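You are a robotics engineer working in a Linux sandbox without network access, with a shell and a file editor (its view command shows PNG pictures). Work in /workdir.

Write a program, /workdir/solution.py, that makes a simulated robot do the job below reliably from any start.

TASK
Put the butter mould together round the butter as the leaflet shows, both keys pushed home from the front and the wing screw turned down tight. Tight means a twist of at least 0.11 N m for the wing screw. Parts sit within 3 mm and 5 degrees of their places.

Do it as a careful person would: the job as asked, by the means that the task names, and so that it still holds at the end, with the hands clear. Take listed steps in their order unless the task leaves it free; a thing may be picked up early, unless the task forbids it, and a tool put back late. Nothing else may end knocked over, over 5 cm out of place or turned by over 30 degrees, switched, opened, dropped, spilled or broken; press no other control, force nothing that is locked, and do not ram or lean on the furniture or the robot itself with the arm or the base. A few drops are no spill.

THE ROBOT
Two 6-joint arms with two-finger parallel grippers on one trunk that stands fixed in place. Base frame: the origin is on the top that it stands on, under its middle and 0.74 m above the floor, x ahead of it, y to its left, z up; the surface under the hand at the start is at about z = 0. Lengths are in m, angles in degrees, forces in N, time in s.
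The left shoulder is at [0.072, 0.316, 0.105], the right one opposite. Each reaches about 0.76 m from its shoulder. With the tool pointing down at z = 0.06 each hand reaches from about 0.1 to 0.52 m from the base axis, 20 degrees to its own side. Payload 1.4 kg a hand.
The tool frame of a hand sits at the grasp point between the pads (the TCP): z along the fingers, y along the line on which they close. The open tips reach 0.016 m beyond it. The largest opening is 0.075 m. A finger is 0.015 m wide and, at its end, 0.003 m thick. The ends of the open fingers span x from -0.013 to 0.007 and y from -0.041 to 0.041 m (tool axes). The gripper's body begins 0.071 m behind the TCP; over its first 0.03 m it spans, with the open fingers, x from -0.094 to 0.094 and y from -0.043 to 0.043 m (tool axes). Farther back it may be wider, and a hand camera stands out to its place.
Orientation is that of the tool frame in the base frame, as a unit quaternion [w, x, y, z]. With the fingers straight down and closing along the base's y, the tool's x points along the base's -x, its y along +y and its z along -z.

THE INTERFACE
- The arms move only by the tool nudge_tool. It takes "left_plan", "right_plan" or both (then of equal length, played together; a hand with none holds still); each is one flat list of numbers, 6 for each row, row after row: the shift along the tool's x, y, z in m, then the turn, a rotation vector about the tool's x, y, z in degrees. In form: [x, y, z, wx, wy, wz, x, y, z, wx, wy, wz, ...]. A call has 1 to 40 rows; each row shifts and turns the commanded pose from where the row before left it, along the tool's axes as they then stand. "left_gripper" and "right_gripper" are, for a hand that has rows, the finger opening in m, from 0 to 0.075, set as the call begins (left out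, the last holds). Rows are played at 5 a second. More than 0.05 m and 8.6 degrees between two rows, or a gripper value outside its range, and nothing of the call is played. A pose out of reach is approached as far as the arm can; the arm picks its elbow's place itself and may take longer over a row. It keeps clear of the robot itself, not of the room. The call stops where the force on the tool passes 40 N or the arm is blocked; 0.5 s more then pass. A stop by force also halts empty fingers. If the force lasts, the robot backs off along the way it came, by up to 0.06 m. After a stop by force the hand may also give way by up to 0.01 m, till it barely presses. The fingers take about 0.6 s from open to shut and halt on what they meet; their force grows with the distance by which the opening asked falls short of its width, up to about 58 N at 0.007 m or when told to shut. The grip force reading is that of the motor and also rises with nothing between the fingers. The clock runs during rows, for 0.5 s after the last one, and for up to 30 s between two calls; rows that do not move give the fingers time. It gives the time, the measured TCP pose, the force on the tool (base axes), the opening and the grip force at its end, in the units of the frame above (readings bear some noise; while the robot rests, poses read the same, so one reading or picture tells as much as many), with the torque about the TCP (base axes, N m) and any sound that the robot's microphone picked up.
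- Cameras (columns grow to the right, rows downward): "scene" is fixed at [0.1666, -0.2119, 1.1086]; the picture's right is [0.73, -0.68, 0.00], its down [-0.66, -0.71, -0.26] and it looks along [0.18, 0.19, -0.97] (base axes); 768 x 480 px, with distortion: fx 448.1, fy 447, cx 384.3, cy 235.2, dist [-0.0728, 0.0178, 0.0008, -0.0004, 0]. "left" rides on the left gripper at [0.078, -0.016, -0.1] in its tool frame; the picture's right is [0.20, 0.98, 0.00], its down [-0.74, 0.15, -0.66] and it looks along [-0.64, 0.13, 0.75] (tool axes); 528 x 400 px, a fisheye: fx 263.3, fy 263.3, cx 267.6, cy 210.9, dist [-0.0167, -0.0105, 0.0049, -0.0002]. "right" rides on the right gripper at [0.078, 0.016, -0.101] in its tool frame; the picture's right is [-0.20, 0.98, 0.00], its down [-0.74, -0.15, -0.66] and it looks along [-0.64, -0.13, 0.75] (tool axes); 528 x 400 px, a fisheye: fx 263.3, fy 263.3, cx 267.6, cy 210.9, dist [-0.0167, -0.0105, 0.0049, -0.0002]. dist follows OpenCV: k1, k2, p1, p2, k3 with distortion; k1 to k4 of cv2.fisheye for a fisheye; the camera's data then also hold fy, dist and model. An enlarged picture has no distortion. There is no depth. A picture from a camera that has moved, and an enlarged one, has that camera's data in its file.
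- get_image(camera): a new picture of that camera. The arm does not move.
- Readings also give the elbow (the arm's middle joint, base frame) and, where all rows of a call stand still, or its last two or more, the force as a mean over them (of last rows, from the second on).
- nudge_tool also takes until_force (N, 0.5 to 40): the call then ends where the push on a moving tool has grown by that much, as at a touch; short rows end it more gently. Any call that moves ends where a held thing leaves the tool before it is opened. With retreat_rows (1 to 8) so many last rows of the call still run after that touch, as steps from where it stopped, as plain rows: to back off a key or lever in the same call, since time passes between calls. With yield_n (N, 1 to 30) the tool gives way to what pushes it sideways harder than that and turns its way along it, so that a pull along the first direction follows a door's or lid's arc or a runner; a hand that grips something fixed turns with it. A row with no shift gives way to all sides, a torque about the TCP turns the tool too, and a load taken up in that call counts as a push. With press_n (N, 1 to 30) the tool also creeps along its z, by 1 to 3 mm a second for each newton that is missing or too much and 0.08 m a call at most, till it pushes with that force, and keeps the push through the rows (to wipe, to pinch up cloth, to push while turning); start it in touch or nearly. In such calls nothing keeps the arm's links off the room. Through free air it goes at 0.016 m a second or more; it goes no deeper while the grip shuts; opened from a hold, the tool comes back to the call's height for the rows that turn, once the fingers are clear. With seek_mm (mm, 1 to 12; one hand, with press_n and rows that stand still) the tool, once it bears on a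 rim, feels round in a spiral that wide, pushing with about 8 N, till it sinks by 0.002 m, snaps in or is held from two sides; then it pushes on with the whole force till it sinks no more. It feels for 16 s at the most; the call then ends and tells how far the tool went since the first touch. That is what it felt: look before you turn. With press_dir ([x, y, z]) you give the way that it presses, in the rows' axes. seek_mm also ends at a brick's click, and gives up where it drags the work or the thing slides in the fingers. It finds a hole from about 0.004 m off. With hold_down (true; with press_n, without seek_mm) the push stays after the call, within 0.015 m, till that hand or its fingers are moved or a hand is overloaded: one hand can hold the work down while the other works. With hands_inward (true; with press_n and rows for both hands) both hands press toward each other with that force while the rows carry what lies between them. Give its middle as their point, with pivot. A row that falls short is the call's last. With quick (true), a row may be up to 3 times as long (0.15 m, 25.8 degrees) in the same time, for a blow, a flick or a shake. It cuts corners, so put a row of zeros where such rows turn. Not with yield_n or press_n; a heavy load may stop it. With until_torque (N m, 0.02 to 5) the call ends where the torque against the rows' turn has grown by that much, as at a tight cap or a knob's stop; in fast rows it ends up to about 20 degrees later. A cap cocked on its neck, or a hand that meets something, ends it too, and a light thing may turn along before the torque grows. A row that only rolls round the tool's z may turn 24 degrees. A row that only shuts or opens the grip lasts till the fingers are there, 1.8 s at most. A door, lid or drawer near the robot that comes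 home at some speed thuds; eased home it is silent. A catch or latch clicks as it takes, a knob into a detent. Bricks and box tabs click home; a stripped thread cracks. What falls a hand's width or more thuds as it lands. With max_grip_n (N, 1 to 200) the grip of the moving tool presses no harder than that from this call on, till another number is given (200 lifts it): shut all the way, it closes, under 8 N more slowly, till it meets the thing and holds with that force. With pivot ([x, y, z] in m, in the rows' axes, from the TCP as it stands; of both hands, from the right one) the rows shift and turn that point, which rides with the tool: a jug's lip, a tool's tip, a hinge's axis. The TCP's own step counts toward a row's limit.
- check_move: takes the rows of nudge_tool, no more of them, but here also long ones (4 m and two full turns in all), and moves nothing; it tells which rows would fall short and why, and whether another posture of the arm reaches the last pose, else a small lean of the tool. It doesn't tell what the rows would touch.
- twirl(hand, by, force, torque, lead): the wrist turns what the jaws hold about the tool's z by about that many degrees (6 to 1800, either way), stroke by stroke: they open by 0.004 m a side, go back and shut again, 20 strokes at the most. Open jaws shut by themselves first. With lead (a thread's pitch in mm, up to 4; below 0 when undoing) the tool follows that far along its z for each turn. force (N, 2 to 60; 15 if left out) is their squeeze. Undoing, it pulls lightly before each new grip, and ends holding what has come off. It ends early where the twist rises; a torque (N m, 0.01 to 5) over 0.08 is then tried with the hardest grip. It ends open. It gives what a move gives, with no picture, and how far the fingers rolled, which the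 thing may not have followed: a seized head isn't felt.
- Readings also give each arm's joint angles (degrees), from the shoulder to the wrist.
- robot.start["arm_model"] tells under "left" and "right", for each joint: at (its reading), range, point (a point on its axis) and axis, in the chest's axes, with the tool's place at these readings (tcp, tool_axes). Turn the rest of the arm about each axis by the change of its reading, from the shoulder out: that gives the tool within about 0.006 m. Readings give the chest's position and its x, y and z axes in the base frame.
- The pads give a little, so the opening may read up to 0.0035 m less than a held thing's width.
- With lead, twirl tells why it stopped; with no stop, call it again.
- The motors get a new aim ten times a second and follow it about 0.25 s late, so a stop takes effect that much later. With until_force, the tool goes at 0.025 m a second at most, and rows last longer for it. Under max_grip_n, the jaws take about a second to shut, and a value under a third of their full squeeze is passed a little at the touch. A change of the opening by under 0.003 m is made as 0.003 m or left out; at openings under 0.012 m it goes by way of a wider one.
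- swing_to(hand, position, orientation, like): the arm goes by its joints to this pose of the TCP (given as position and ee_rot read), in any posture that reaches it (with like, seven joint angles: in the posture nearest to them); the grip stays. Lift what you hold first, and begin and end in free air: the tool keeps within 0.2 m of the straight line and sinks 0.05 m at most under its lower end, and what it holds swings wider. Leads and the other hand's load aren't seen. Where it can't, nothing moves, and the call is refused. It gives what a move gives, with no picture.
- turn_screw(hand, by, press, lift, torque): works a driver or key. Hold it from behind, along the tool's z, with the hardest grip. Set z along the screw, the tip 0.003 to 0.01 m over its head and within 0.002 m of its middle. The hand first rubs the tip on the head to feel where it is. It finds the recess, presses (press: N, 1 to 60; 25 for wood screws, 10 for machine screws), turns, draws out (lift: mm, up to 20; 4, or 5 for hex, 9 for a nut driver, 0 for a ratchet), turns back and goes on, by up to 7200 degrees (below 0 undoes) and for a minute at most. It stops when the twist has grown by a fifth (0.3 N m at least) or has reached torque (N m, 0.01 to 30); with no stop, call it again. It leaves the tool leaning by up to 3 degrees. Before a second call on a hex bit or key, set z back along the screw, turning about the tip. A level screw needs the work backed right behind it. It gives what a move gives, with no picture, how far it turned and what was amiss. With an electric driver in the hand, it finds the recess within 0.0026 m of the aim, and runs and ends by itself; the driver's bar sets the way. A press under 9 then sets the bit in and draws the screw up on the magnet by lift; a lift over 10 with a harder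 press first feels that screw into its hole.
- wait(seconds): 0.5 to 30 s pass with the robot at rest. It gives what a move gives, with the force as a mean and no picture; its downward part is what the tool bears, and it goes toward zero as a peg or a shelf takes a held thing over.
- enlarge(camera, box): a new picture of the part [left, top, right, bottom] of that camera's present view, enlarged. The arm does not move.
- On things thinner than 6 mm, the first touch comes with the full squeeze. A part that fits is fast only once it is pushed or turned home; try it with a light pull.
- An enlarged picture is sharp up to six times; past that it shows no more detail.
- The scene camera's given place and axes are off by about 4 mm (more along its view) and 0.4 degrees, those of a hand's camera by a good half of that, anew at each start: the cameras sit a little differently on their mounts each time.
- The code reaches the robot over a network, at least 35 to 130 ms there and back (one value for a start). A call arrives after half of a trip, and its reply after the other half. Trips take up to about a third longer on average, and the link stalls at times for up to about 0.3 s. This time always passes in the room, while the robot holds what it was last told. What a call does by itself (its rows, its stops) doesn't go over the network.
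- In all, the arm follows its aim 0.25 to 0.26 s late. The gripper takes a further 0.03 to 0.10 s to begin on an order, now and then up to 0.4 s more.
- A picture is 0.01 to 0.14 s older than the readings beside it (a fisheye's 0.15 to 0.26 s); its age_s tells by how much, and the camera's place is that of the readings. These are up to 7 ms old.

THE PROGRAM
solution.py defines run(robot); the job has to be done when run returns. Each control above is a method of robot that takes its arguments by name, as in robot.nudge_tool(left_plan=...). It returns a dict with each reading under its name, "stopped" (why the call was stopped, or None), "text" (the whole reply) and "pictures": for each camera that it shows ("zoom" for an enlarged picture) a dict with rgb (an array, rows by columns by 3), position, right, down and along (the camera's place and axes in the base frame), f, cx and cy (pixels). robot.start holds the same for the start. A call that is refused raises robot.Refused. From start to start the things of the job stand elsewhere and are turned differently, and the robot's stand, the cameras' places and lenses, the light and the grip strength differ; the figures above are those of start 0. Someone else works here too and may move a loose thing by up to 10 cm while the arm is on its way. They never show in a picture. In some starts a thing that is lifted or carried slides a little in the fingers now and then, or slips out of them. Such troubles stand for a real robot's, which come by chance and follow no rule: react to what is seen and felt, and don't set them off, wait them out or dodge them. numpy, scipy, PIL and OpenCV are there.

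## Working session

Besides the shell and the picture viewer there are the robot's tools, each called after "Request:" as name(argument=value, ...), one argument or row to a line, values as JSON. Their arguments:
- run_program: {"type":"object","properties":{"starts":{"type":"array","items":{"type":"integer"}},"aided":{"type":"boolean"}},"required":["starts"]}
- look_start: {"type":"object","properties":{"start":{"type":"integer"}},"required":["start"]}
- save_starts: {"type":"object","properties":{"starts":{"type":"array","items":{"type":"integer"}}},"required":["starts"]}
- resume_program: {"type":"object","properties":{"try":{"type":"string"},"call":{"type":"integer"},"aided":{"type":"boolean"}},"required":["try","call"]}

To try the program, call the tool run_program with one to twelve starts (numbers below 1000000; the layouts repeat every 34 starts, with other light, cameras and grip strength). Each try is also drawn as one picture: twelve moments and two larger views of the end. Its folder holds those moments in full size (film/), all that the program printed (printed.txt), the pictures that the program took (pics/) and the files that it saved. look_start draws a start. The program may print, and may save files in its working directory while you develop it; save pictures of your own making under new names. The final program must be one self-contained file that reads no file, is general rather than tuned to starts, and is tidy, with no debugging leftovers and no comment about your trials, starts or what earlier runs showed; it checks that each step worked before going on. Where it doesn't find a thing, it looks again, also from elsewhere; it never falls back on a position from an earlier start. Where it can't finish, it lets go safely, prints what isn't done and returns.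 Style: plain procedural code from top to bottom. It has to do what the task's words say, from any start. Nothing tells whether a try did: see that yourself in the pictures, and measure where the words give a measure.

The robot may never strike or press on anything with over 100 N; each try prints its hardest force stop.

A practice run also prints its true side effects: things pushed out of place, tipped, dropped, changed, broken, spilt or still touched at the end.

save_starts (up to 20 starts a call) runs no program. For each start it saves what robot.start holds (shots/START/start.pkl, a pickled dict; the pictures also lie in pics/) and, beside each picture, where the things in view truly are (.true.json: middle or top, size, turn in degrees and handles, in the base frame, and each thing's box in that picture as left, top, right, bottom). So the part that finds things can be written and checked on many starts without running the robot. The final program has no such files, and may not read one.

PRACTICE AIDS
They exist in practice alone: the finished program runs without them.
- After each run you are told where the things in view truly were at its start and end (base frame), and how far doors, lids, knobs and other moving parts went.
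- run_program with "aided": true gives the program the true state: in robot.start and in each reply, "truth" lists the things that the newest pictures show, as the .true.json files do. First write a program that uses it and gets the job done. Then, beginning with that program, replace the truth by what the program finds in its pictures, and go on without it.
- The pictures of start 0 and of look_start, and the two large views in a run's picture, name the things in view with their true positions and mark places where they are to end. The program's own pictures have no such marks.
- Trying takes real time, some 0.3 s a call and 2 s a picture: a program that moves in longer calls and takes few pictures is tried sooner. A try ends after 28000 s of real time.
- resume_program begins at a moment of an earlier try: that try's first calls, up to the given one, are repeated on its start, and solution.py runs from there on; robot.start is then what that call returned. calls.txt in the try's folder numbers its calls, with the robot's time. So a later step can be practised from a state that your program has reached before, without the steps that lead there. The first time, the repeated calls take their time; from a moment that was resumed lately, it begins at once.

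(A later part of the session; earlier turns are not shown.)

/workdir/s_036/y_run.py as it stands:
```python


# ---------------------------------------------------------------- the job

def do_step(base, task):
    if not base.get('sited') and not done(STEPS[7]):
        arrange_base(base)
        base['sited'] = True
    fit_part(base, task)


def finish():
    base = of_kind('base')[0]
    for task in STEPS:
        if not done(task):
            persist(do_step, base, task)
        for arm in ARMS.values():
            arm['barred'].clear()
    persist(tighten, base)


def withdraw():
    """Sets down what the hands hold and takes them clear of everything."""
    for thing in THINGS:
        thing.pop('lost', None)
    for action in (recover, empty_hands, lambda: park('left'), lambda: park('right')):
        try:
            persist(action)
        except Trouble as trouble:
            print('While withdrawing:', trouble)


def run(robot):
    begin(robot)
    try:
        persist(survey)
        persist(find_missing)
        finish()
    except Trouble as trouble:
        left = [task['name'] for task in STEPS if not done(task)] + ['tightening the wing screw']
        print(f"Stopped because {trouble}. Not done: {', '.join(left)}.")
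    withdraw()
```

Request:
run_program(
  starts=[0,1,2,3,4,6,9,10,14,15,18,22],
)

```text
start 0: the program ran to its end; ended at 1773 s after 1485 calls; force stops 0; side effects: none; picture: runs/040_start0/film.png
truly, at the start (base frame, m): mould base middle [0.442, 0.229, 0.078], turned 38.0 degrees; pattern block middle [0.179, 0.032, 0.006], turned 130.0 degrees; block of butter middle [0.463, -0.05, 0.021], turned 118.0 degrees; pressing block middle [0.407, -0.219, 0.017], turned 86.0 degrees; long side middle [0.389, 0.564, 0.037], turned -96.0 degrees; end board middle [0.309, 0.572, 0.033], turned -96.0 degrees; wooden key middle [0.324, -0.008, 0.009], turned -73.0 degrees; long side middle [0.428, 0.559, 0.037], turned -96.0 degrees; end board middle [0.349, 0.568, 0.033], turned -96.0 degrees; wooden key middle [0.219, -0.133, 0.009], turned 38.0 degrees; bridge bar middle [0.205, 0.262, 0.008], turned 66.0 degrees; wing screw middle [0.47, 0.554, 0.032], turned -96.0 degrees; drying block middle [0.39, 0.563, 0.01], turned -96.0 degrees; butter slab middle [0.458, -0.005, 0.003], turned -85.0 degrees; leaflet middle [0.706, -0.109, 0.133], turned -90.0 degrees
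truly, at the end (base frame, m): mould base middle [0.357, 0.268, 0.078], turned 67.0 degrees; pressing block middle [0.358, 0.266, 0.093], turned -113.0 degrees; long side middle [0.328, 0.28, 0.056], turned -113.0 degrees; end board middle [0.379, 0.317, 0.06], turned 157.0 degrees; wooden key middle [0.319, 0.176, 0.142], turned 68.0 degrees; long side middle [0.386, 0.255, 0.056], turned -113.0 degrees; end board middle [0.336, 0.216, 0.06], turned 157.0 degrees; wooden key middle [0.4, 0.359, 0.142], turned 68.0 degrees; bridge bar middle [0.357, 0.268, 0.125], turned -113.0 degrees; wing screw middle [0.357, 0.268, 0.138], turned -83.0 degrees; drying block middle [0.39, 0.563, 0.01], turned -96.0 degrees
calls 1486 real s 2868 cpu 275

start 1: the program ran to its end; ended at 588 s after 365 calls; force stops 0; side effects: none; picture: runs/040_start1/film.png
truly, at the start (base frame, m): mould base middle [0.418, 0.166, 0.078], turned -81.0 degrees; pattern block middle [0.217, -0.008, 0.006], turned 123.0 degrees; block of butter middle [0.484, -0.076, 0.021], turned -95.0 degrees; pressing block middle [0.401, -0.253, 0.017], turned 21.0 degrees; long side middle [0.395, 0.463, 0.037], turned -93.0 degrees; end board middle [0.316, 0.467, 0.033], turned -93.0 degrees; wooden key middle [0.275, -0.137, 0.009], turned -126.0 degrees; long side middle [0.435, 0.46, 0.037], turned -93.0 degrees; end board middle [0.355, 0.465, 0.033], turned -93.0 degrees; wooden key middle [0.276, -0.322, 0.009], turned 69.0 degrees; bridge bar middle [0.578, 0.242, 0.008], turned 77.0 degrees; wing screw middle [0.477, 0.458, 0.032], turned -93.0 degrees; drying block middle [0.397, 0.463, 0.01], turned -93.0 degrees; butter slab middle [0.484, -0.076, 0.003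], turned -95.0 degrees; leaflet middle [0.67, -0.143, 0.133], turned -90.0 degrees
truly, at the end (base frame, m): mould base middle [0.286, 0.225, 0.078], turned 19.0 degrees; pattern block middle [0.286, 0.224, 0.038], turned -161.0 degrees; block of butter middle [0.288, 0.215, 0.06], turned 23.0 degrees; pressing block middle [0.401, -0.253, 0.017], turned 21.0 degrees; long side middle [0.276, 0.262, 0.058], turned -157.0 degrees; end board middle [0.315, 0.467, 0.033], turned -93.0 degrees; wooden key middle [0.275, -0.137, 0.009], turned -126.0 degrees; long side middle [0.435, 0.46, 0.037], turned -93.0 degrees; end board middle [0.355, 0.465, 0.033], turned -93.0 degrees; wooden key middle [0.276, -0.322, 0.009], turned 69.0 degrees; bridge bar middle [0.584, 0.268, 0.008], turned 76.0 degrees; wing screw middle [0.477, 0.458, 0.032], turned -93.0 degrees; drying block middle [0.397, 0.463, 0.01], turned -93.0 degrees
Stopped because no hand can reach the side. Not done: back side, front side, first end board, second end board, pressing block, bridge bar, first key, second key, wing screw, tightening the wing screw.
calls 366 real s 893 cpu 161

start 2: the program ran to its end; ended at 838 s after 468 calls; force stops 0; side effects: none; picture: runs/040_start2/film.png
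truly, at the start (base frame, m): mould base middle [0.439, 0.104, 0.078], turned -88.0 degrees; pattern block middle [0.189, -0.073, 0.006], turned -22.0 degrees; block of butter middle [0.434, -0.198, 0.021], turned -115.0 degrees; pressing block middle [0.596, 0.067, 0.017], turned 26.0 degrees; long side middle [0.418, 0.413, 0.037], turned -70.0 degrees; end board middle [0.343, 0.385, 0.033], turned -70.0 degrees; wooden key middle [0.287, -0.247, 0.009], turned -102.0 degrees; long side middle [0.455, 0.427, 0.037], turned -70.0 degrees; end board middle [0.38, 0.399, 0.033], turned -70.0 degrees; wooden key middle [0.358, -0.39, 0.009], turned 43.0 degrees; bridge bar middle [0.182, 0.174, 0.008], turned -80.0 degrees; wing screw middle [0.495, 0.441, 0.032], turned -70.0 degrees; drying block middle [0.419, 0.413, 0.01], turned -70.0 degrees; butter slab middle [0.446, -0.156, 0.003], turned -103.0 degrees; leaflet middle [0.661, -0.263, 0.133], turned -82.0 degrees
truly, at the end (base frame, m): mould base middle [0.26, 0.14, 0.078], turned 41.0 degrees; pattern block middle [0.26, 0.141, 0.038], turned -139.0 degrees; block of butter middle [0.261, 0.138, 0.06], turned -79.0 degrees; pressing block middle [0.596, 0.067, 0.017], turned 26.0 degrees; long side middle [0.418, 0.413, 0.037], turned -70.0 degrees; end board middle [0.343, 0.385, 0.033], turned -70.0 degrees; wooden key middle [0.287, -0.247, 0.009], turned -102.0 degrees; long side middle [0.455, 0.427, 0.037], turned -70.0 degrees; end board middle [0.38, 0.399, 0.033], turned -70.0 degrees; wooden key middle [0.358, -0.39, 0.009], turned 43.0 degrees; bridge bar middle [0.197, -0.399, 0.008], turned 91.0 degrees; wing screw middle [0.495, 0.441, 0.032], turned -70.0 degrees; drying block middle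 [0.419, 0.413, 0.01], turned -70.0 degrees; butter slab middle [0.446, -0.156, 0.003], turned -103.0 degrees
Stopped because the butter cannot be found. Not done: butter, back side, front side, first end board, second end board, pressing block, bridge bar, first key, second key, wing screw, tightening the wing screw.
calls 469 real s 1041 cpu 100

start 3: the program ran to its end; ended at 560 s after 431 calls; force stops 0; side effects: none; picture: runs/040_start3/film.png
truly, at the start (base frame, m): mould base middle [0.427, 0.103, 0.078], turned -163.0 degrees; pattern block middle [0.514, -0.143, 0.006], turned -89.0 degrees; block of butter middle [0.339, -0.143, 0.021], turned 94.0 degrees; pressing block middle [0.441, -0.317, 0.017], turned 161.0 degrees; long side middle [0.452, 0.367, 0.037], turned -84.0 degrees; end board middle [0.372, 0.359, 0.033], turned -84.0 degrees; wooden key middle [0.182, -0.159, 0.009], turned -92.0 degrees; long side middle [0.491, 0.371, 0.037], turned -84.0 degrees; end board middle [0.412, 0.363, 0.033], turned -84.0 degrees; wooden key middle [0.318, -0.362, 0.009], turned 80.0 degrees; bridge bar middle [0.137, 0.028, 0.008], turned -69.0 degrees; wing screw middle [0.533, 0.376, 0.032], turned -84.0 degrees; drying block middle [0.453, 0.367, 0.01], turned -84.0 degrees; butter slab middle [0.348, -0.097, 0.003], turned -88.0 degrees; leaflet middle [0.697, -0.275, 0.133], turned -91.0 degrees
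truly, at the end (base frame, m): mould base middle [0.277, 0.141, 0.078], turned 109.0 degrees; pattern block middle [0.277, 0.141, 0.038], turned -71.0 degrees; block of butter middle [0.277, 0.141, 0.06], turned -71.0 degrees; pressing block middle [0.441, -0.317, 0.017], turned 161.0 degrees; long side middle [0.247, 0.13, 0.056], turned 109.0 degrees; end board middle [0.329, 0.283, 0.02], turned -72.0 degrees; wooden key middle [0.182, -0.159, 0.009], turned -92.0 degrees; long side middle [0.307, 0.151, 0.056], turned 109.0 degrees; end board middle [0.412, 0.363, 0.033], turned -84.0 degrees; wooden key middle [0.318, -0.362, 0.009], turned 80.0 degrees; bridge bar middle [0.137, 0.028, 0.008], turned -69.0 degrees; wing screw middle [0.533, 0.376, 0.032], turned -84.0 degrees; drying block middle [0.453, 0.367, 0.01], turned -84.0 degrees; butter slab middle [0.348, -0.097, 0.003], turned -88.0 degrees
Stopped because the end is not where it was. Not done: first end board, second end board, pressing block, bridge bar, first key, second key, wing screw, tightening the wing screw.
calls 432 real s 847 cpu 80

start 4: the program ran to its end; ended at 1486 s after 1245 calls; force stops 0; side effects: none; picture: runs/040_start4/film.png
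truly, at the start (base frame, m): mould base middle [0.408, 0.111, 0.078], turned -89.0 degrees; pattern block middle [0.409, -0.298, 0.006], turned 123.0 degrees; block of butter middle [0.289, -0.146, 0.021], turned -89.0 degrees; pressing block middle [0.567, 0.2, 0.017], turned -175.0 degrees; long side middle [0.43, 0.405, 0.037], turned -116.0 degrees; end board middle [0.358, 0.44, 0.033], turned -116.0 degrees; wooden key middle [0.264, -0.263, 0.009], turned -66.0 degrees; long side middle [0.465, 0.387, 0.037], turned -116.0 degrees; end board middle [0.394, 0.422, 0.033], turned -116.0 degrees; wooden key middle [0.383, -0.414, 0.009], turned -148.0 degrees; bridge bar middle [0.19, 0.061, 0.008], turned -44.0 degrees; wing screw middle [0.503, 0.368, 0.032], turned -116.0 degrees; drying block middle [0.431, 0.404, 0.01], turned -116.0 degrees; butter slab middle [0.289, -0.146, 0.003], turned -89.0 degrees; leaflet middle [0.644, -0.295, 0.133], turned -79.0 degrees
truly, at the end (base frame, m): mould base middle [0.307, 0.146, 0.078], turned -50.0 degrees; pressing block middle [0.307, 0.145, 0.093], turned 130.0 degrees; long side middle [0.332, 0.166, 0.056], turned 130.0 degrees; end board middle [0.272, 0.188, 0.06], turned -140.0 degrees; wooden key middle [0.241, 0.222, 0.142], turned -50.0 degrees; long side middle [0.283, 0.125, 0.056], turned 130.0 degrees; end board middle [0.343, 0.104, 0.06], turned 40.0 degrees; wooden key middle [0.37, 0.068, 0.142], turned -51.0 degrees; bridge bar middle [0.307, 0.146, 0.125], turned -50.0 degrees; wing screw middle [0.307, 0.146, 0.138], turned 99.0 degrees; drying block middle [0.436, 0.4, 0.01], turned -117.0 degrees; butter slab middle [0.289, -0.146, 0.003], turned -89.0 degrees; leaflet middle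 [0.644, -0.295, 0.133], turned -79.0 degrees
calls 1246 real s 2518 cpu 183

start 6: the program ran to its end; ended at 639 s after 472 calls; force stops 0; side effects: none; picture: runs/040_start6/film.png
truly, at the start (base frame, m): mould base middle [0.423, 0.238, 0.078], turned 91.0 degrees; pattern block middle [0.149, 0.122, 0.006], turned 91.0 degrees; block of butter middle [0.33, 0.02, 0.021], turned -95.0 degrees; pressing block middle [0.429, -0.121, 0.017], turned 167.0 degrees; long side middle [0.388, 0.552, 0.037], turned -69.0 degrees; end board middle [0.313, 0.523, 0.033], turned -69.0 degrees; wooden key middle [0.187, -0.004, 0.009], turned 162.0 degrees; long side middle [0.425, 0.566, 0.037], turned -69.0 degrees; end board middle [0.35, 0.537, 0.033], turned -69.0 degrees; wooden key middle [0.221, -0.161, 0.009], turned -154.0 degrees; bridge bar middle [0.238, 0.247, 0.008], turned -97.0 degrees; wing screw middle [0.464, 0.58, 0.032], turned -69.0 degrees; drying block middle [0.389, 0.552, 0.01], turned -69.0 degrees; leaflet middle [0.631, -0.056, 0.133], turned -92.0 degrees; butter slab middle [0.33, 0.02, 0.003], turned -95.0 degrees
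truly, at the end (base frame, m): mould base middle [0.381, 0.272, 0.078], turned 97.0 degrees; pattern block middle [0.381, 0.272, 0.038], turned 97.0 degrees; block of butter middle [0.382, 0.273, 0.06], turned -83.0 degrees; pressing block middle [0.429, -0.121, 0.017], turned 167.0 degrees; long side middle [0.349, 0.268, 0.056], turned 97.0 degrees; end board middle [0.312, 0.524, 0.033], turned -69.0 degrees; wooden key middle [0.188, -0.01, 0.009], turned 159.0 degrees; long side middle [0.442, 0.586, 0.045], turned -68.0 degrees; end board middle [0.35, 0.538, 0.033], turned -69.0 degrees; wooden key middle [0.221, -0.161, 0.009], turned -154.0 degrees; bridge bar middle [0.238, 0.247, 0.008], turned -97.0 degrees; wing screw middle [0.47, 0.581, 0.033], turned -58.0 degrees; drying block middle [0.389, 0.552, 0.01], turned -69.0 degrees; butter slab middle [0.33, 0.02, 0.003], turned -95.0 degrees
Stopped because no hand can reach the side. Not done: front side, first end board, second end board, pressing block, bridge bar, first key, second key, wing screw, tightening the wing screw.
calls 473 real s 1024 cpu 155

start 9: the program ran to its end; ended at 895 s after 660 calls; force stops 0; side effects: none; picture: runs/040_start9/film.png
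truly, at the start (base frame, m): mould base middle [0.443, 0.208, 0.078], turned -87.0 degrees; pattern block middle [0.203, -0.14, 0.006], turned 110.0 degrees; block of butter middle [0.428, -0.056, 0.021], turned 175.0 degrees; pressing block middle [0.411, -0.209, 0.017], turned 86.0 degrees; long side middle [0.383, 0.472, 0.037], turned -99.0 degrees; end board middle [0.304, 0.484, 0.033], turned -99.0 degrees; wooden key middle [0.287, -0.1, 0.009], turned -165.0 degrees; long side middle [0.423, 0.466, 0.037], turned -99.0 degrees; end board middle [0.344, 0.478, 0.033], turned -99.0 degrees; wooden key middle [0.323, -0.181, 0.009], turned -116.0 degrees; bridge bar middle [0.286, 0.143, 0.008], turned -77.0 degrees; wing screw middle [0.464, 0.459, 0.032], turned -99.0 degrees; drying block middle [0.385, 0.471, 0.01], turned -99.0 degrees; butter slab middle [0.408, -0.027, 0.003], turned -99.0 degrees; leaflet middle [0.647, 0.006, 0.133], turned -94.0 degrees
truly, at the end (base frame, m): mould base middle [0.344, 0.211, 0.078], turned -85.0 degrees; pressing block middle [0.411, -0.209, 0.017], turned 86.0 degrees; end board middle [0.63, 0.339, 0.005], turned -46.0 degrees; wooden key middle [0.287, -0.1, 0.009], turned -165.0 degrees; end board middle [0.327, 0.482, 0.033], turned -100.0 degrees; wooden key middle [0.323, -0.181, 0.009], turned -116.0 degrees; bridge bar middle [0.191, 0.15, 0.008], turned -91.0 degrees; wing screw middle [0.448, 0.456, 0.033], turned -108.0 degrees; drying block middle [0.367, 0.475, 0.01], turned -100.0 degrees
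Stopped because the end is not where it was. Not done: first end board, second end board, pressing block, bridge bar, first key, second key, wing screw, tightening the wing screw.
calls 661 real s 1302 cpu 192

start 10: the program ran to its end; ended at 84 s after 54 calls; force stops 0; side effects: none; picture: runs/040_start10/film.png
truly, at the start (base frame, m): mould base middle [0.239, 0.051, 0.078], turned 71.0 degrees; pattern block middle [0.268, -0.186, 0.006], turned 158.0 degrees; block of butter middle [0.423, -0.122, 0.021], turned -86.0 degrees; pressing block middle [0.41, -0.328, 0.017], turned 92.0 degrees; long side middle [0.371, 0.363, 0.037], turned -109.0 degrees; end board middle [0.296, 0.39, 0.033], turned -109.0 degrees; wooden key middle [0.144, -0.233, 0.009], turned 9.0 degrees; long side middle [0.409, 0.35, 0.037], turned -109.0 degrees; end board middle [0.333, 0.377, 0.033], turned -109.0 degrees; wooden key middle [0.209, -0.361, 0.009], turned 150.0 degrees; bridge bar middle [0.522, 0.051, 0.008], turned 95.0 degrees; wing screw middle [0.393, 0.168, 0.013], turned -19.0 degrees; drying block middle [0.372, 0.363, 0.01], turned -109.0 degrees; butter slab middle [0.423, -0.122, 0.003], turned -86.0 degrees; leaflet middle [0.703, -0.256, 0.133], turned -93.0 degrees
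truly, at the end (base frame, m): mould base middle [0.239, 0.051, 0.078], turned 71.0 degrees; pattern block middle [0.268, -0.186, 0.006], turned 158.0 degrees; block of butter middle [0.423, -0.122, 0.021], turned -86.0 degrees; pressing block middle [0.41, -0.328, 0.017], turned 92.0 degrees; long side middle [0.371, 0.363, 0.037], turned -109.0 degrees; end board middle [0.296, 0.39, 0.033], turned -109.0 degrees; wooden key middle [0.144, -0.233, 0.009], turned 9.0 degrees; long side middle [0.409, 0.35, 0.037], turned -109.0 degrees; end board middle [0.333, 0.377, 0.033], turned -109.0 degrees; wooden key middle [0.209, -0.361, 0.009], turned 150.0 degrees; bridge bar middle [0.522, 0.051, 0.008], turned 95.0 degrees; wing screw middle [0.393, 0.168, 0.013], turned -19.0 degrees; drying block middle [0.372, 0.363, 0.01], turned -109.0 degrees; butter slab middle [0.423, -0.122, 0.003], turned -86.0 degrees
Stopped because a pose is beyond the right arm. Not done: pattern block, butter, back side, front side, first end board, second end board, pressing block, bridge bar, first key, second key, wing screw, tightening the wing screw.
While withdrawing: a pose is beyond the right arm
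calls 55 real s 154 cpu 19

start 14: the program ran to its end; ended at 455 s after 360 calls; force stops 0; side effects: none; picture: runs/040_start14/film.png
truly, at the start (base frame, m): mould base middle [0.464, 0.195, 0.078], turned 20.0 degrees; pattern block middle [0.274, -0.072, 0.006], turned -87.0 degrees; block of butter middle [0.408, -0.049, 0.021], turned -100.0 degrees; pressing block middle [0.414, -0.252, 0.017], turned -153.0 degrees; long side middle [0.343, 0.457, 0.037], turned -99.0 degrees; end board middle [0.264, 0.469, 0.033], turned -99.0 degrees; wooden key middle [0.276, -0.199, 0.009], turned 161.0 degrees; long side middle [0.383, 0.451, 0.037], turned -99.0 degrees; end board middle [0.304, 0.463, 0.033], turned -99.0 degrees; wooden key middle [0.342, -0.335, 0.009], turned 63.0 degrees; bridge bar middle [0.19, 0.1, 0.008], turned 43.0 degrees; wing screw middle [0.424, 0.445, 0.032], turned -99.0 degrees; drying block middle [0.345, 0.457, 0.01], turned -99.0 degrees; leaflet middle [0.625, -0.229, 0.133], turned -99.0 degrees; butter slab middle [0.408, -0.049, 0.003], turned -100.0 degrees
truly, at the end (base frame, m): mould base middle [0.325, 0.173, 0.078], turned -67.0 degrees; pattern block middle [0.324, 0.173, 0.038], turned 113.0 degrees; block of butter middle [0.324, 0.174, 0.06], turned -67.0 degrees; pressing block middle [0.414, -0.252, 0.017], turned -153.0 degrees; long side middle [0.422, 0.354, 0.024], turned -127.0 degrees; end board middle [0.264, 0.469, 0.033], turned -99.0 degrees; wooden key middle [0.276, -0.199, 0.009], turned 161.0 degrees; long side middle [0.382, 0.451, 0.037], turned -99.0 degrees; end board middle [0.304, 0.463, 0.033], turned -99.0 degrees; wooden key middle [0.342, -0.335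, 0.009], turned 63.0 degrees; bridge bar middle [0.195, -0.084, 0.008], turned -90.0 degrees; wing screw middle [0.425, 0.445, 0.032], turned -99.0 degrees; drying block middle [0.345, 0.457, 0.01], turned -99.0 degrees
Stopped because the side is not where it was. Not done: back side, front side, first end board, second end board, pressing block, bridge bar, first key, second key, wing screw, tightening the wing screw.
calls 361 real s 697 cpu 54

start 15: the program ran to its end; ended at 830 s after 455 calls; force stops 0; side effects: none; picture: runs/040_start15/film.png
truly, at the start (base frame, m): mould base middle [0.445, 0.181, 0.078], turned -95.0 degrees; pattern block middle [0.231, 0.005, 0.006], turned -111.0 degrees; block of butter middle [0.405, -0.085, 0.021], turned -90.0 degrees; pressing block middle [0.509, -0.141, 0.017], turned 5.0 degrees; long side middle [0.434, 0.45, 0.037], turned -106.0 degrees; end board middle [0.357, 0.471, 0.033], turned -106.0 degrees; wooden key middle [0.237, -0.1, 0.009], turned 75.0 degrees; long side middle [0.473, 0.439, 0.037], turned -106.0 degrees; end board middle [0.396, 0.46, 0.033], turned -106.0 degrees; wooden key middle [0.354, -0.224, 0.009], turned -106.0 degrees; bridge bar middle [0.174, 0.17, 0.008], turned -171.0 degrees; wing screw middle [0.513, 0.427, 0.032], turned -106.0 degrees; drying block middle [0.436, 0.449, 0.01], turned -106.0 degrees; butter slab middle [0.405, -0.085, 0.003], turned -90.0 degrees; leaflet middle [0.686, -0.17, 0.133], turned -87.0 degrees
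truly, at the end (base frame, m): mould base middle [0.287, 0.222, 0.078], turned 21.0 degrees; pattern block middle [0.287, 0.222, 0.038], turned 21.0 degrees; block of butter middle [0.403, -0.085, 0.021], turned -89.0 degrees; pressing block middle [0.509, -0.141, 0.017], turned 5.0 degrees; long side middle [0.434, 0.45, 0.037], turned -106.0 degrees; end board middle [0.357, 0.471, 0.033], turned -106.0 degrees; wooden key middle [0.237, -0.1, 0.009], turned 75.0 degrees; long side middle [0.473, 0.439, 0.037], turned -106.0 degrees; end board middle [0.396, 0.46, 0.033], turned -106.0 degrees; wooden key middle [0.354, -0.224, 0.009], turned -106.0 degrees; bridge bar middle [0.231, -0.315, 0.008], turned -87.0 degrees; wing screw middle [0.513, 0.427, 0.032], turned -106.0 degrees; drying block middle [0.436, 0.449, 0.01], turned -106.0 degrees; butter slab middle [0.405, -0.085, 0.003], turned -90.0 degrees
Stopped because the butter cannot be found. Not done: butter, back side, front side, first end board, second end board, pressing block, bridge bar, first key, second key, wing screw, tightening the wing screw.
calls 456 real s 945 cpu 55

start 18: the program ran to its end; ended at 570 s after 421 calls; force stops 0; side effects: none; picture: runs/040_start18/film.png
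truly, at the start (base frame, m): mould base middle [0.497, 0.334, 0.078], turned -2.0 degrees; pattern block middle [0.214, 0.036, 0.006], turned 109.0 degrees; block of butter middle [0.377, 0.047, 0.021], turned -80.0 degrees; pressing block middle [0.405, -0.109, 0.017], turned -173.0 degrees; long side middle [0.292, 0.525, 0.037], turned -87.0 degrees; end board middle [0.212, 0.521, 0.033], turned -87.0 degrees; wooden key middle [0.255, -0.058, 0.009], turned -96.0 degrees; long side middle [0.332, 0.526, 0.037], turned -87.0 degrees; end board middle [0.252, 0.523, 0.033], turned -87.0 degrees; wooden key middle [0.289, -0.211, 0.009], turned 54.0 degrees; bridge bar middle [0.204, 0.261, 0.008], turned 118.0 degrees; wing screw middle [0.405, 0.195, 0.013], turned 47.0 degrees; butter slab middle [0.377, 0.047, 0.003], turned -80.0 degrees; leaflet middle [0.585, -0.083, 0.133], turned -94.0 degrees; drying block middle [0.293, 0.525, 0.01], turned -87.0 degrees
truly, at the end (base frame, m): mould base middle [0.298, 0.276, 0.078], turned 29.0 degrees; pattern block middle [0.298, 0.275, 0.038], turned -151.0 degrees; block of butter middle [0.3, 0.271, 0.06], turned 30.0 degrees; pressing block middle [0.405, -0.109, 0.017], turned -173.0 degrees; long side middle [0.248, 0.371, 0.005], turned -155.0 degrees; end board middle [0.212, 0.521, 0.033], turned -87.0 degrees; wooden key middle [0.255, -0.058, 0.009], turned -96.0 degrees; long side middle [0.282, 0.303, 0.056], turned -151.0 degrees; end board middle [0.252, 0.523, 0.033], turned -87.0 degrees; wooden key middle [0.289, -0.211, 0.009], turned 54.0 degrees; bridge bar middle [0.301, -0.346, 0.008], turned -179.0 degrees; wing screw middle [0.447, 0.179, 0.013], turned 151.0 degrees; drying block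 middle [0.293, 0.525, 0.01], turned -87.0 degrees; butter slab middle [0.377, 0.047, 0.003], turned -80.0 degrees
Stopped because no hand can reach the side. Not done: front side, first end board, second end board, pressing block, bridge bar, first key, second key, wing screw, tightening the wing screw.
calls 422 real s 868 cpu 112

start 22: the program ran to its end; ended at 2099 s after 1511 calls; force stops 0; side effects: none; picture: runs/040_start22/film.png
truly, at the start (base frame, m): mould base middle [0.517, 0.242, 0.078], turned 1.0 degrees; pattern block middle [0.187, 0.233, 0.006], turned -52.0 degrees; block of butter middle [0.396, -0.098, 0.021], turned -87.0 degrees; pressing block middle [0.539, 0.063, 0.017], turned 92.0 degrees; long side middle [0.311, 0.429, 0.037], turned -89.0 degrees; end board middle [0.231, 0.428, 0.033], turned -89.0 degrees; wooden key middle [0.262, -0.031, 0.009], turned 132.0 degrees; long side middle [0.351, 0.43, 0.037], turned -89.0 degrees; end board middle [0.271, 0.429, 0.033], turned -89.0 degrees; wooden key middle [0.22, -0.166, 0.009], turned 83.0 degrees; bridge bar middle [0.245, 0.09, 0.008], turned -166.0 degrees; wing screw middle [0.442, 0.103, 0.013], turned 110.0 degrees; drying block middle [0.312, 0.429, 0.01], turned -89.0 degrees; butter slab middle [0.396, -0.098, 0.003], turned -87.0 degrees; leaflet middle [0.708, -0.159, 0.133], turned -90.0 degrees
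truly, at the end (base frame, m): mould base middle [0.259, 0.076, 0.078], turned 13.0 degrees; pressing block middle [0.259, 0.076, 0.093], turned 13.0 degrees; end board middle [0.312, 0.089, 0.06], turned 103.0 degrees; wooden key middle [0.358, 0.095, 0.142], turned 14.0 degrees; long side middle [0.266, 0.045, 0.056], turned -167.0 degrees; end board middle [0.205, 0.063, 0.06], turned 103.0 degrees; wooden key middle [0.163, 0.052, 0.142], turned 14.0 degrees; bridge bar middle [0.26, 0.076, 0.125], turned -167.0 degrees; wing screw middle [0.26, 0.076, 0.138], turned 10.0 degrees; drying block middle [0.31, 0.428, 0.01], turned -89.0 degrees; butter slab middle [0.396, -0.098, 0.003], turned -87.0 degrees
calls 1512 real s 3168 cpu 360
```

```bash
cd /workdir && cp -r s s_040 && for i in 10 2 15; do echo "== $i"; grep -v "  again\|^ *[0-9]* lettering\|mount\|survey" runs/040_start$i/trace.txt | cut -c1-150 | awk '/STEP butter$/{p=1} p||FILENAME' | grep -n "" | sed -n '1,400p' > /tmp/t$i.txt; done; head -24 /tmp/t10.txt | cut -d: -f2-; echo; grep -n "TROUBLE" /tmp/t2.txt | head -4; grep -n "TROUBLE" /tmp/t15.txt | head -5
```

```text
== 10
== 2
== 15
  38 STEP pattern block
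  38 push key (146.2,-232.9,0.0,9.0)
  41 TROUBLE play the right arm stopped: right hand out of reach, approached as far as the arm can
  41 STEP recover
  42 TROUBLE recover a pose is beyond the right arm
  42 STEP recover+
  43 TROUBLE recover a pose is beyond the right arm
  43 STEP recover++
  44 TROUBLE recover a pose is beyond the right arm
  44 STEP recover+++
  45 TROUBLE recover a pose is beyond the right arm
  45 STEP recover++++
  46 TROUBLE recover a pose is beyond the right arm
  46 STEP recover+++++
  47 TROUBLE recover a pose is beyond the right arm
  47 STEP recover++++++
  48 TROUBLE recover a pose is beyond the right arm
  48 STEP recover+++++++
  49 TROUBLE recover a pose is beyond the right arm
  49 STEP recover++++++++
  50 TROUBLE recover a pose is beyond the right arm
  50 STEP recover+++++++++
  51 TROUBLE recover a pose is beyond the right arm
  51 STEP recover++++++++++

11:11:  60 TROUBLE set_down dropped on purpose
59:59: 218 TROUBLE pick the butter is not where it was
66:66: 274 TROUBLE refind the butter cannot be found
71:71: 322 TROUBLE refind the butter cannot be found
56:56: 197 TROUBLE play the left arm stopped: stopped in row 3 (left hand): the held thing left the tool; the commanded pose is now the measured one
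61:61: 251 TROUBLE refind the butter cannot be found
66:66: 299 TROUBLE refind the butter cannot be found
71:71: 352 TROUBLE refind the butter cannot be found
76:76: 400 TROUBLE refind the butter cannot be found
```

```bash
cd /workdir; ls; wc -l s/*; cat mk
```

```text
__pycache__
mk
pics
runs
s
s_031
s_036
s_040
shots
sl
solution.py
start0
tr
w
   133 s/a_geo.py
   167 s/b_shapes.py
   232 s/c_vision.py
   133 s/d_find.py
    81 s/d_tumbled.py
   167 s/e_clear.py
   226 s/f_arm.py
   155 s/g_survey.py
   157 s/h_look.py
   313 s/i_plan.py
   441 s/j_moves.py
   175 s/k_recover.py
    42 s/y_run.py
   119 s/z_log.py
  2541 total
#!/bin/sh
cd /workdir; cat s/[a-y]_*.py > solution.py; [ "$1" = final ] || cat s/z_log.py >> solution.py
if [ "$1" = resume ]; then echo "_RESUME = ('/workdir/runs/$2/marks.pkl', '$3')" >> solution.py; [ -n "$4" ] && cat $4 >> solution.py; python3 -c "import pickle; print('call', pickle.load(open('runs/$2/marks.pkl','rb'))[0]['$3'][0])"; fi
python3 -m pyflakes solution.py 2>/dev/null; python3 -m py_compile solution.py
```

```bash
cd /workdir; cat s/y_run.py s/k_recover.py
```

```text
# ---------------------------------------------------------------- the job

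def do_step(base, task):
    if not done(STEPS[7]) and ('site' not in base or norm(misplacement('base', base['pose'], base['site'])).max() > 0.03):
        arrange_base(base)
        base['site'] = base['pose']
    fit_part(base, task)


def finish():
    base = of_kind('base')[0]
    for task in STEPS:
        if not done(task):
            persist(do_step, base, task)
        for arm in ARMS.values():
            arm['barred'].clear()
    persist(tighten, of_kind('screw')[0], of_kind('bar')[0])


def withdraw():
    """Sets down what the hands hold and takes them clear of everything."""
    for thing in THINGS:
        thing.pop('lost', None)
    for action in (recover, empty_hands, lambda: park('left'), lambda: park('right')):
        try:
            persist(action)
        except Trouble as trouble:
            print('While withdrawing:', trouble)


def run(robot):
    begin(robot)
    try:
        persist(survey)
        persist(find_missing)
        finish()
    except Trouble as trouble:
        left = [task['name'] for task in STEPS if not done(task)] + ['tightening the wing screw']
        print(f"Stopped because {trouble}. Not done: {', '.join(left)}.")
    withdraw()


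# ---------------------------------------------------------------- looking again, and recovering from trouble

WANTED = {'base': 1, 'rack': 1, 'pattern': 1, 'butter': 1, 'press': 1, 'bar': 1, 'key': 2, 'screw': 1}


def search(kind, scene, around=None, attitudes=(UPRIGHT,)):
    """Looks for a thing round a spot and then all over the table, till two pictures agree; gives the thing or None, and the pictures."""
    targets = [] if around is None else [(np.r_[around, 0], np.r_[around, 0.2])] * 4
    views, sightings = [], []
    targets += [(np.array([x, y, 0]), None) for y in (0.45, 0.15, -0.15, -0.45) for x in (0.2, 0.48)]
    while targets and len(views) < 18:
        target, near = targets.pop(0)
        views.append(picture(go_to_see(target, views)))
        thing = spot(kind, views[-1:], scene, attitudes, near)
        if thing:
            same = [other for other in sightings if norm(middle_of(other) - middle_of(thing)) < 0.03]
            if same:
                return max(same + [thing], key=lambda thing: thing['match']), views
            sightings.append(thing)
            targets.insert(0, (middle_of(thing), np.r_[middle_of(thing)[:2], 0.06]))
    return None, views


def views_round(around, reach, scene):
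    """Sharp pictures of the place round a spot from three sides, fitted to the known things there."""
    near = [thing for thing in scene if thing['kind'] != 'leaflet' and distance(WALLS[thing['kind']] @ inv(thing['pose']), around) < 0.07]
    groups = [[member for member in scene if member.get('on', member) is root] for root in scene if any(thing.get('on', thing) is root for thing in near)]
    known, views = [member for group in groups for member in group], []
    for _ in range(3):
        whole = picture(go_to_see(around, views))
        views.append(enlarged(whole, around + reach * np.vstack([np.c_[disc(0.9), np.zeros(24)], 0.4 * UP])))
        if known:
            fit([whole], known, scene, [together([whole, views[-1]], wobble(whole, 2.5))], (9, 5, 3), (2, 1.2))
    if known:
        fit(views, known, scene, [[(view, wobble(view))] for view in views] + [together(group, sliding(group[0], 2, 1)) for group in groups])
    for thing in known:
        if thing['kind'] in PARTS and 'on' not in thing and thing['edges'] > 30 and thing['match'] < 0.4:
            thing['lost'] = True
    return views, 0.5 if any(shows(thing, 0.6) for thing in known) else 2.0


def known_things():
    return [thing for thing in standing() if not thing.get('lost')]


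def fallen_near(kind, around, reach):
    """The part as it lies near this spot, in whatever attitude; None if it is not there."""
    views, play = views_round(around, reach, known_things())
    scene = known_things()
    found = tumbled(kind, views, scene, around, reach + 0.03)
    if kind == 'pattern':
        found += [dict(thing, pose=thing['pose'] @ shift(z=0.012) @ turn('x', np.pi)) for thing in found]
    for thing in found:
        own = [dict(view) for view in views]
        doubts = [[(thing, freedom(shift(*middle_of(thing)), (2, 2, 2), (3, 3, 3)))]] + [[(view, wobble(view, play))] for view in own]
        fit(own, [thing], scene + [thing], doubts, (9, 5, 3), (2, 1.2))
    found = [thing for thing in found if thing['match'] > 0.5 and thing['edges'] > 60 and thing['news'] > 0.03]
    return max(found, key=lambda thing: (thing['match'] - 0.45) * thing['edges'], default=None)


def settle(part, scene):
    """Notes what a found part rests on, and takes a slight tilt or height for an error of sight."""
    body, pose, middle = SHAPES[part['kind']], part['pose'], shift(*middle_of(part))
    if part['kind'] == 'bar' and pose[2, 2] < 0:
        pose = pose @ shift(z=body['high'][2]) @ turn('x', np.pi)
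    steepest = np.abs(pose[2, :3]).argmax()
    tilt = np.cross(pose[:3, steepest] * np.sign(pose[2, steepest]), UP)
    if norm(tilt) < 5 * DEG:
        pose = middle @ screw_motion(np.r_[0, 0, 0, tilt]) @ inv(middle) @ pose
    points = apply(pose, body['points'])
    for root in [thing.get('on', thing) for thing in scene if distance(WALLS[thing['kind']] @ inv(thing['pose']), points).min() < 0.005]:
        if root['kind'] in ('base', 'rack'):
            part['on'] = root
    part['pose'] = pose if 'on' in part or points[:, 2].min() > 0.008 else shift(z=-points[:, 2].min()) @ pose


def refind_part(part):
    """Finds a part that has been moved or has fallen, first round the spot where it was last, then all over the table."""
    kind = part['kind']
    found = fallen_near(kind, np.r_[middle_of(part)[:2], 0.025], 0.13)
    for everywhere in (False, True):
        if everywhere:
            found = search(kind, known_things(), middle_of(part)[:2], (*ATTITUDES.get(kind, (UPRIGHT,)), *FALLEN[kind]))[0]
        closer = found and fallen_near(kind, middle_of(found), norm(SHAPES[kind]['high'] - SHAPES[kind]['low']) / 2 + 0.01)
        if closer or found and everywhere:
            part.update(pose=(closer or found)['pose'], confirmed=True)
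            return settle(part, known_things())
    raise Trouble(f'the {kind} cannot be found')


def found_at_home(part):
    """Whether a lost part stands on the carrier that it was last on, was lifted from or was being put on."""
    last_seen, carrier = part['pose'], part.get('on')
    homes = ([(carrier, inv(carrier['pose']) @ last_seen)] if carrier else []) + part.get('homes', [])
    for carrier, place in [home for home in homes if norm((home[0]['pose'] @ home[1] - last_seen)[:2, 3]) < 0.12][:3]:
        part.update(on=carrier, pose=carrier['pose'] @ place)
        inspect(part)
        if shows(part, 0.55):
            return True
    part['pose'] = last_seen
    return False


def refind(thing):
    """Finds a thing that has been moved or dropped, with all that stands on it."""
    if found_at_home(thing):
        return
    thing.pop('on', None)
    if SPARE_GRIPS.get(thing['kind']):
        return refind_part(thing)
    group, kind = group_of(thing), thing['kind']
    members = [inv(thing['pose']) @ member['pose'] for member in group]
    if len(group) > 1:
        kind = 'group'
        SHAPES[kind] = shape('wood', [pr for member, T in zip(group, members) for pr in placed(SHAPES[member['kind']]['prisms'], T)])
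    scene = [other for other in THINGS if not any(other is member for member in group)]
    found, _ = search(kind, scene, thing['pose'][:2, 3])
    if not found:
        raise Trouble(f"the {thing['kind']} cannot be found")
    if thing['kind'] == 'base' and found['pose'][:3, 0] @ thing['pose'][:3, 0] < 0:
        found['pose'] = found['pose'] @ turn('z', np.pi)
    thing['confirmed'] = norm(middle_of(thing) - apply(found['pose'] @ inv(thing['pose']), middle_of(thing))) < 0.015
    for member, T in zip(group, members):
        member['pose'] = found['pose'] @ T


def find_missing():
    """Searches for each thing that the survey did not show."""
    for kind, count in WANTED.items():
        while len(of_kind(kind)) < count:
            thing, views = search('full rack' if kind == 'rack' else kind, THINGS, None, ATTITUDES.get(kind, (UPRIGHT,)))
            if not thing:
                raise Trouble(f'the {kind} cannot be found')
            take_in(thing, views)


def find_lost():
    for thing in THINGS * 2:
        if thing.get('lost'):
            refind(thing)
            del thing['lost']


def recover():
    """Gets the hands clear and finds what is lost."""
    for hand, arm in ARMS.items():
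        part = arm['load']
        if part:
            set_fingers(hand, 0, arm['grip']['force'])
            if arm['gap'] < max(arm['grip']['width'] - 0.007, 0.003):
                part.update(lost=True, pose=level(tool(hand) @ arm['held']), squeezed=1)
                arm['load'] = None
        if tool(hand)[2, 3] < 0.19:
            if not arm['load']:
                set_fingers(hand, min(0.075, arm['gap'] + 0.012))
            draw_back(hand)
            move_by(hand, (0.2 - tool(hand)[2, 3]) * UP)
        if arm['load'] and part['doubts'] > 1:
            set_down(hand, *spot_for_load(hand))
            part['lost'] = True
    find_lost()


def persist(action, *arguments):
    """Does a thing; after a trouble, recovers and tries again."""
    for attempt in range(6):
        try:
            if attempt:
                recover()
            return action(*arguments)
        except (Trouble, ROBOT['robot'].Refused) as trouble:
            last = trouble
    raise Trouble(str(last))
```

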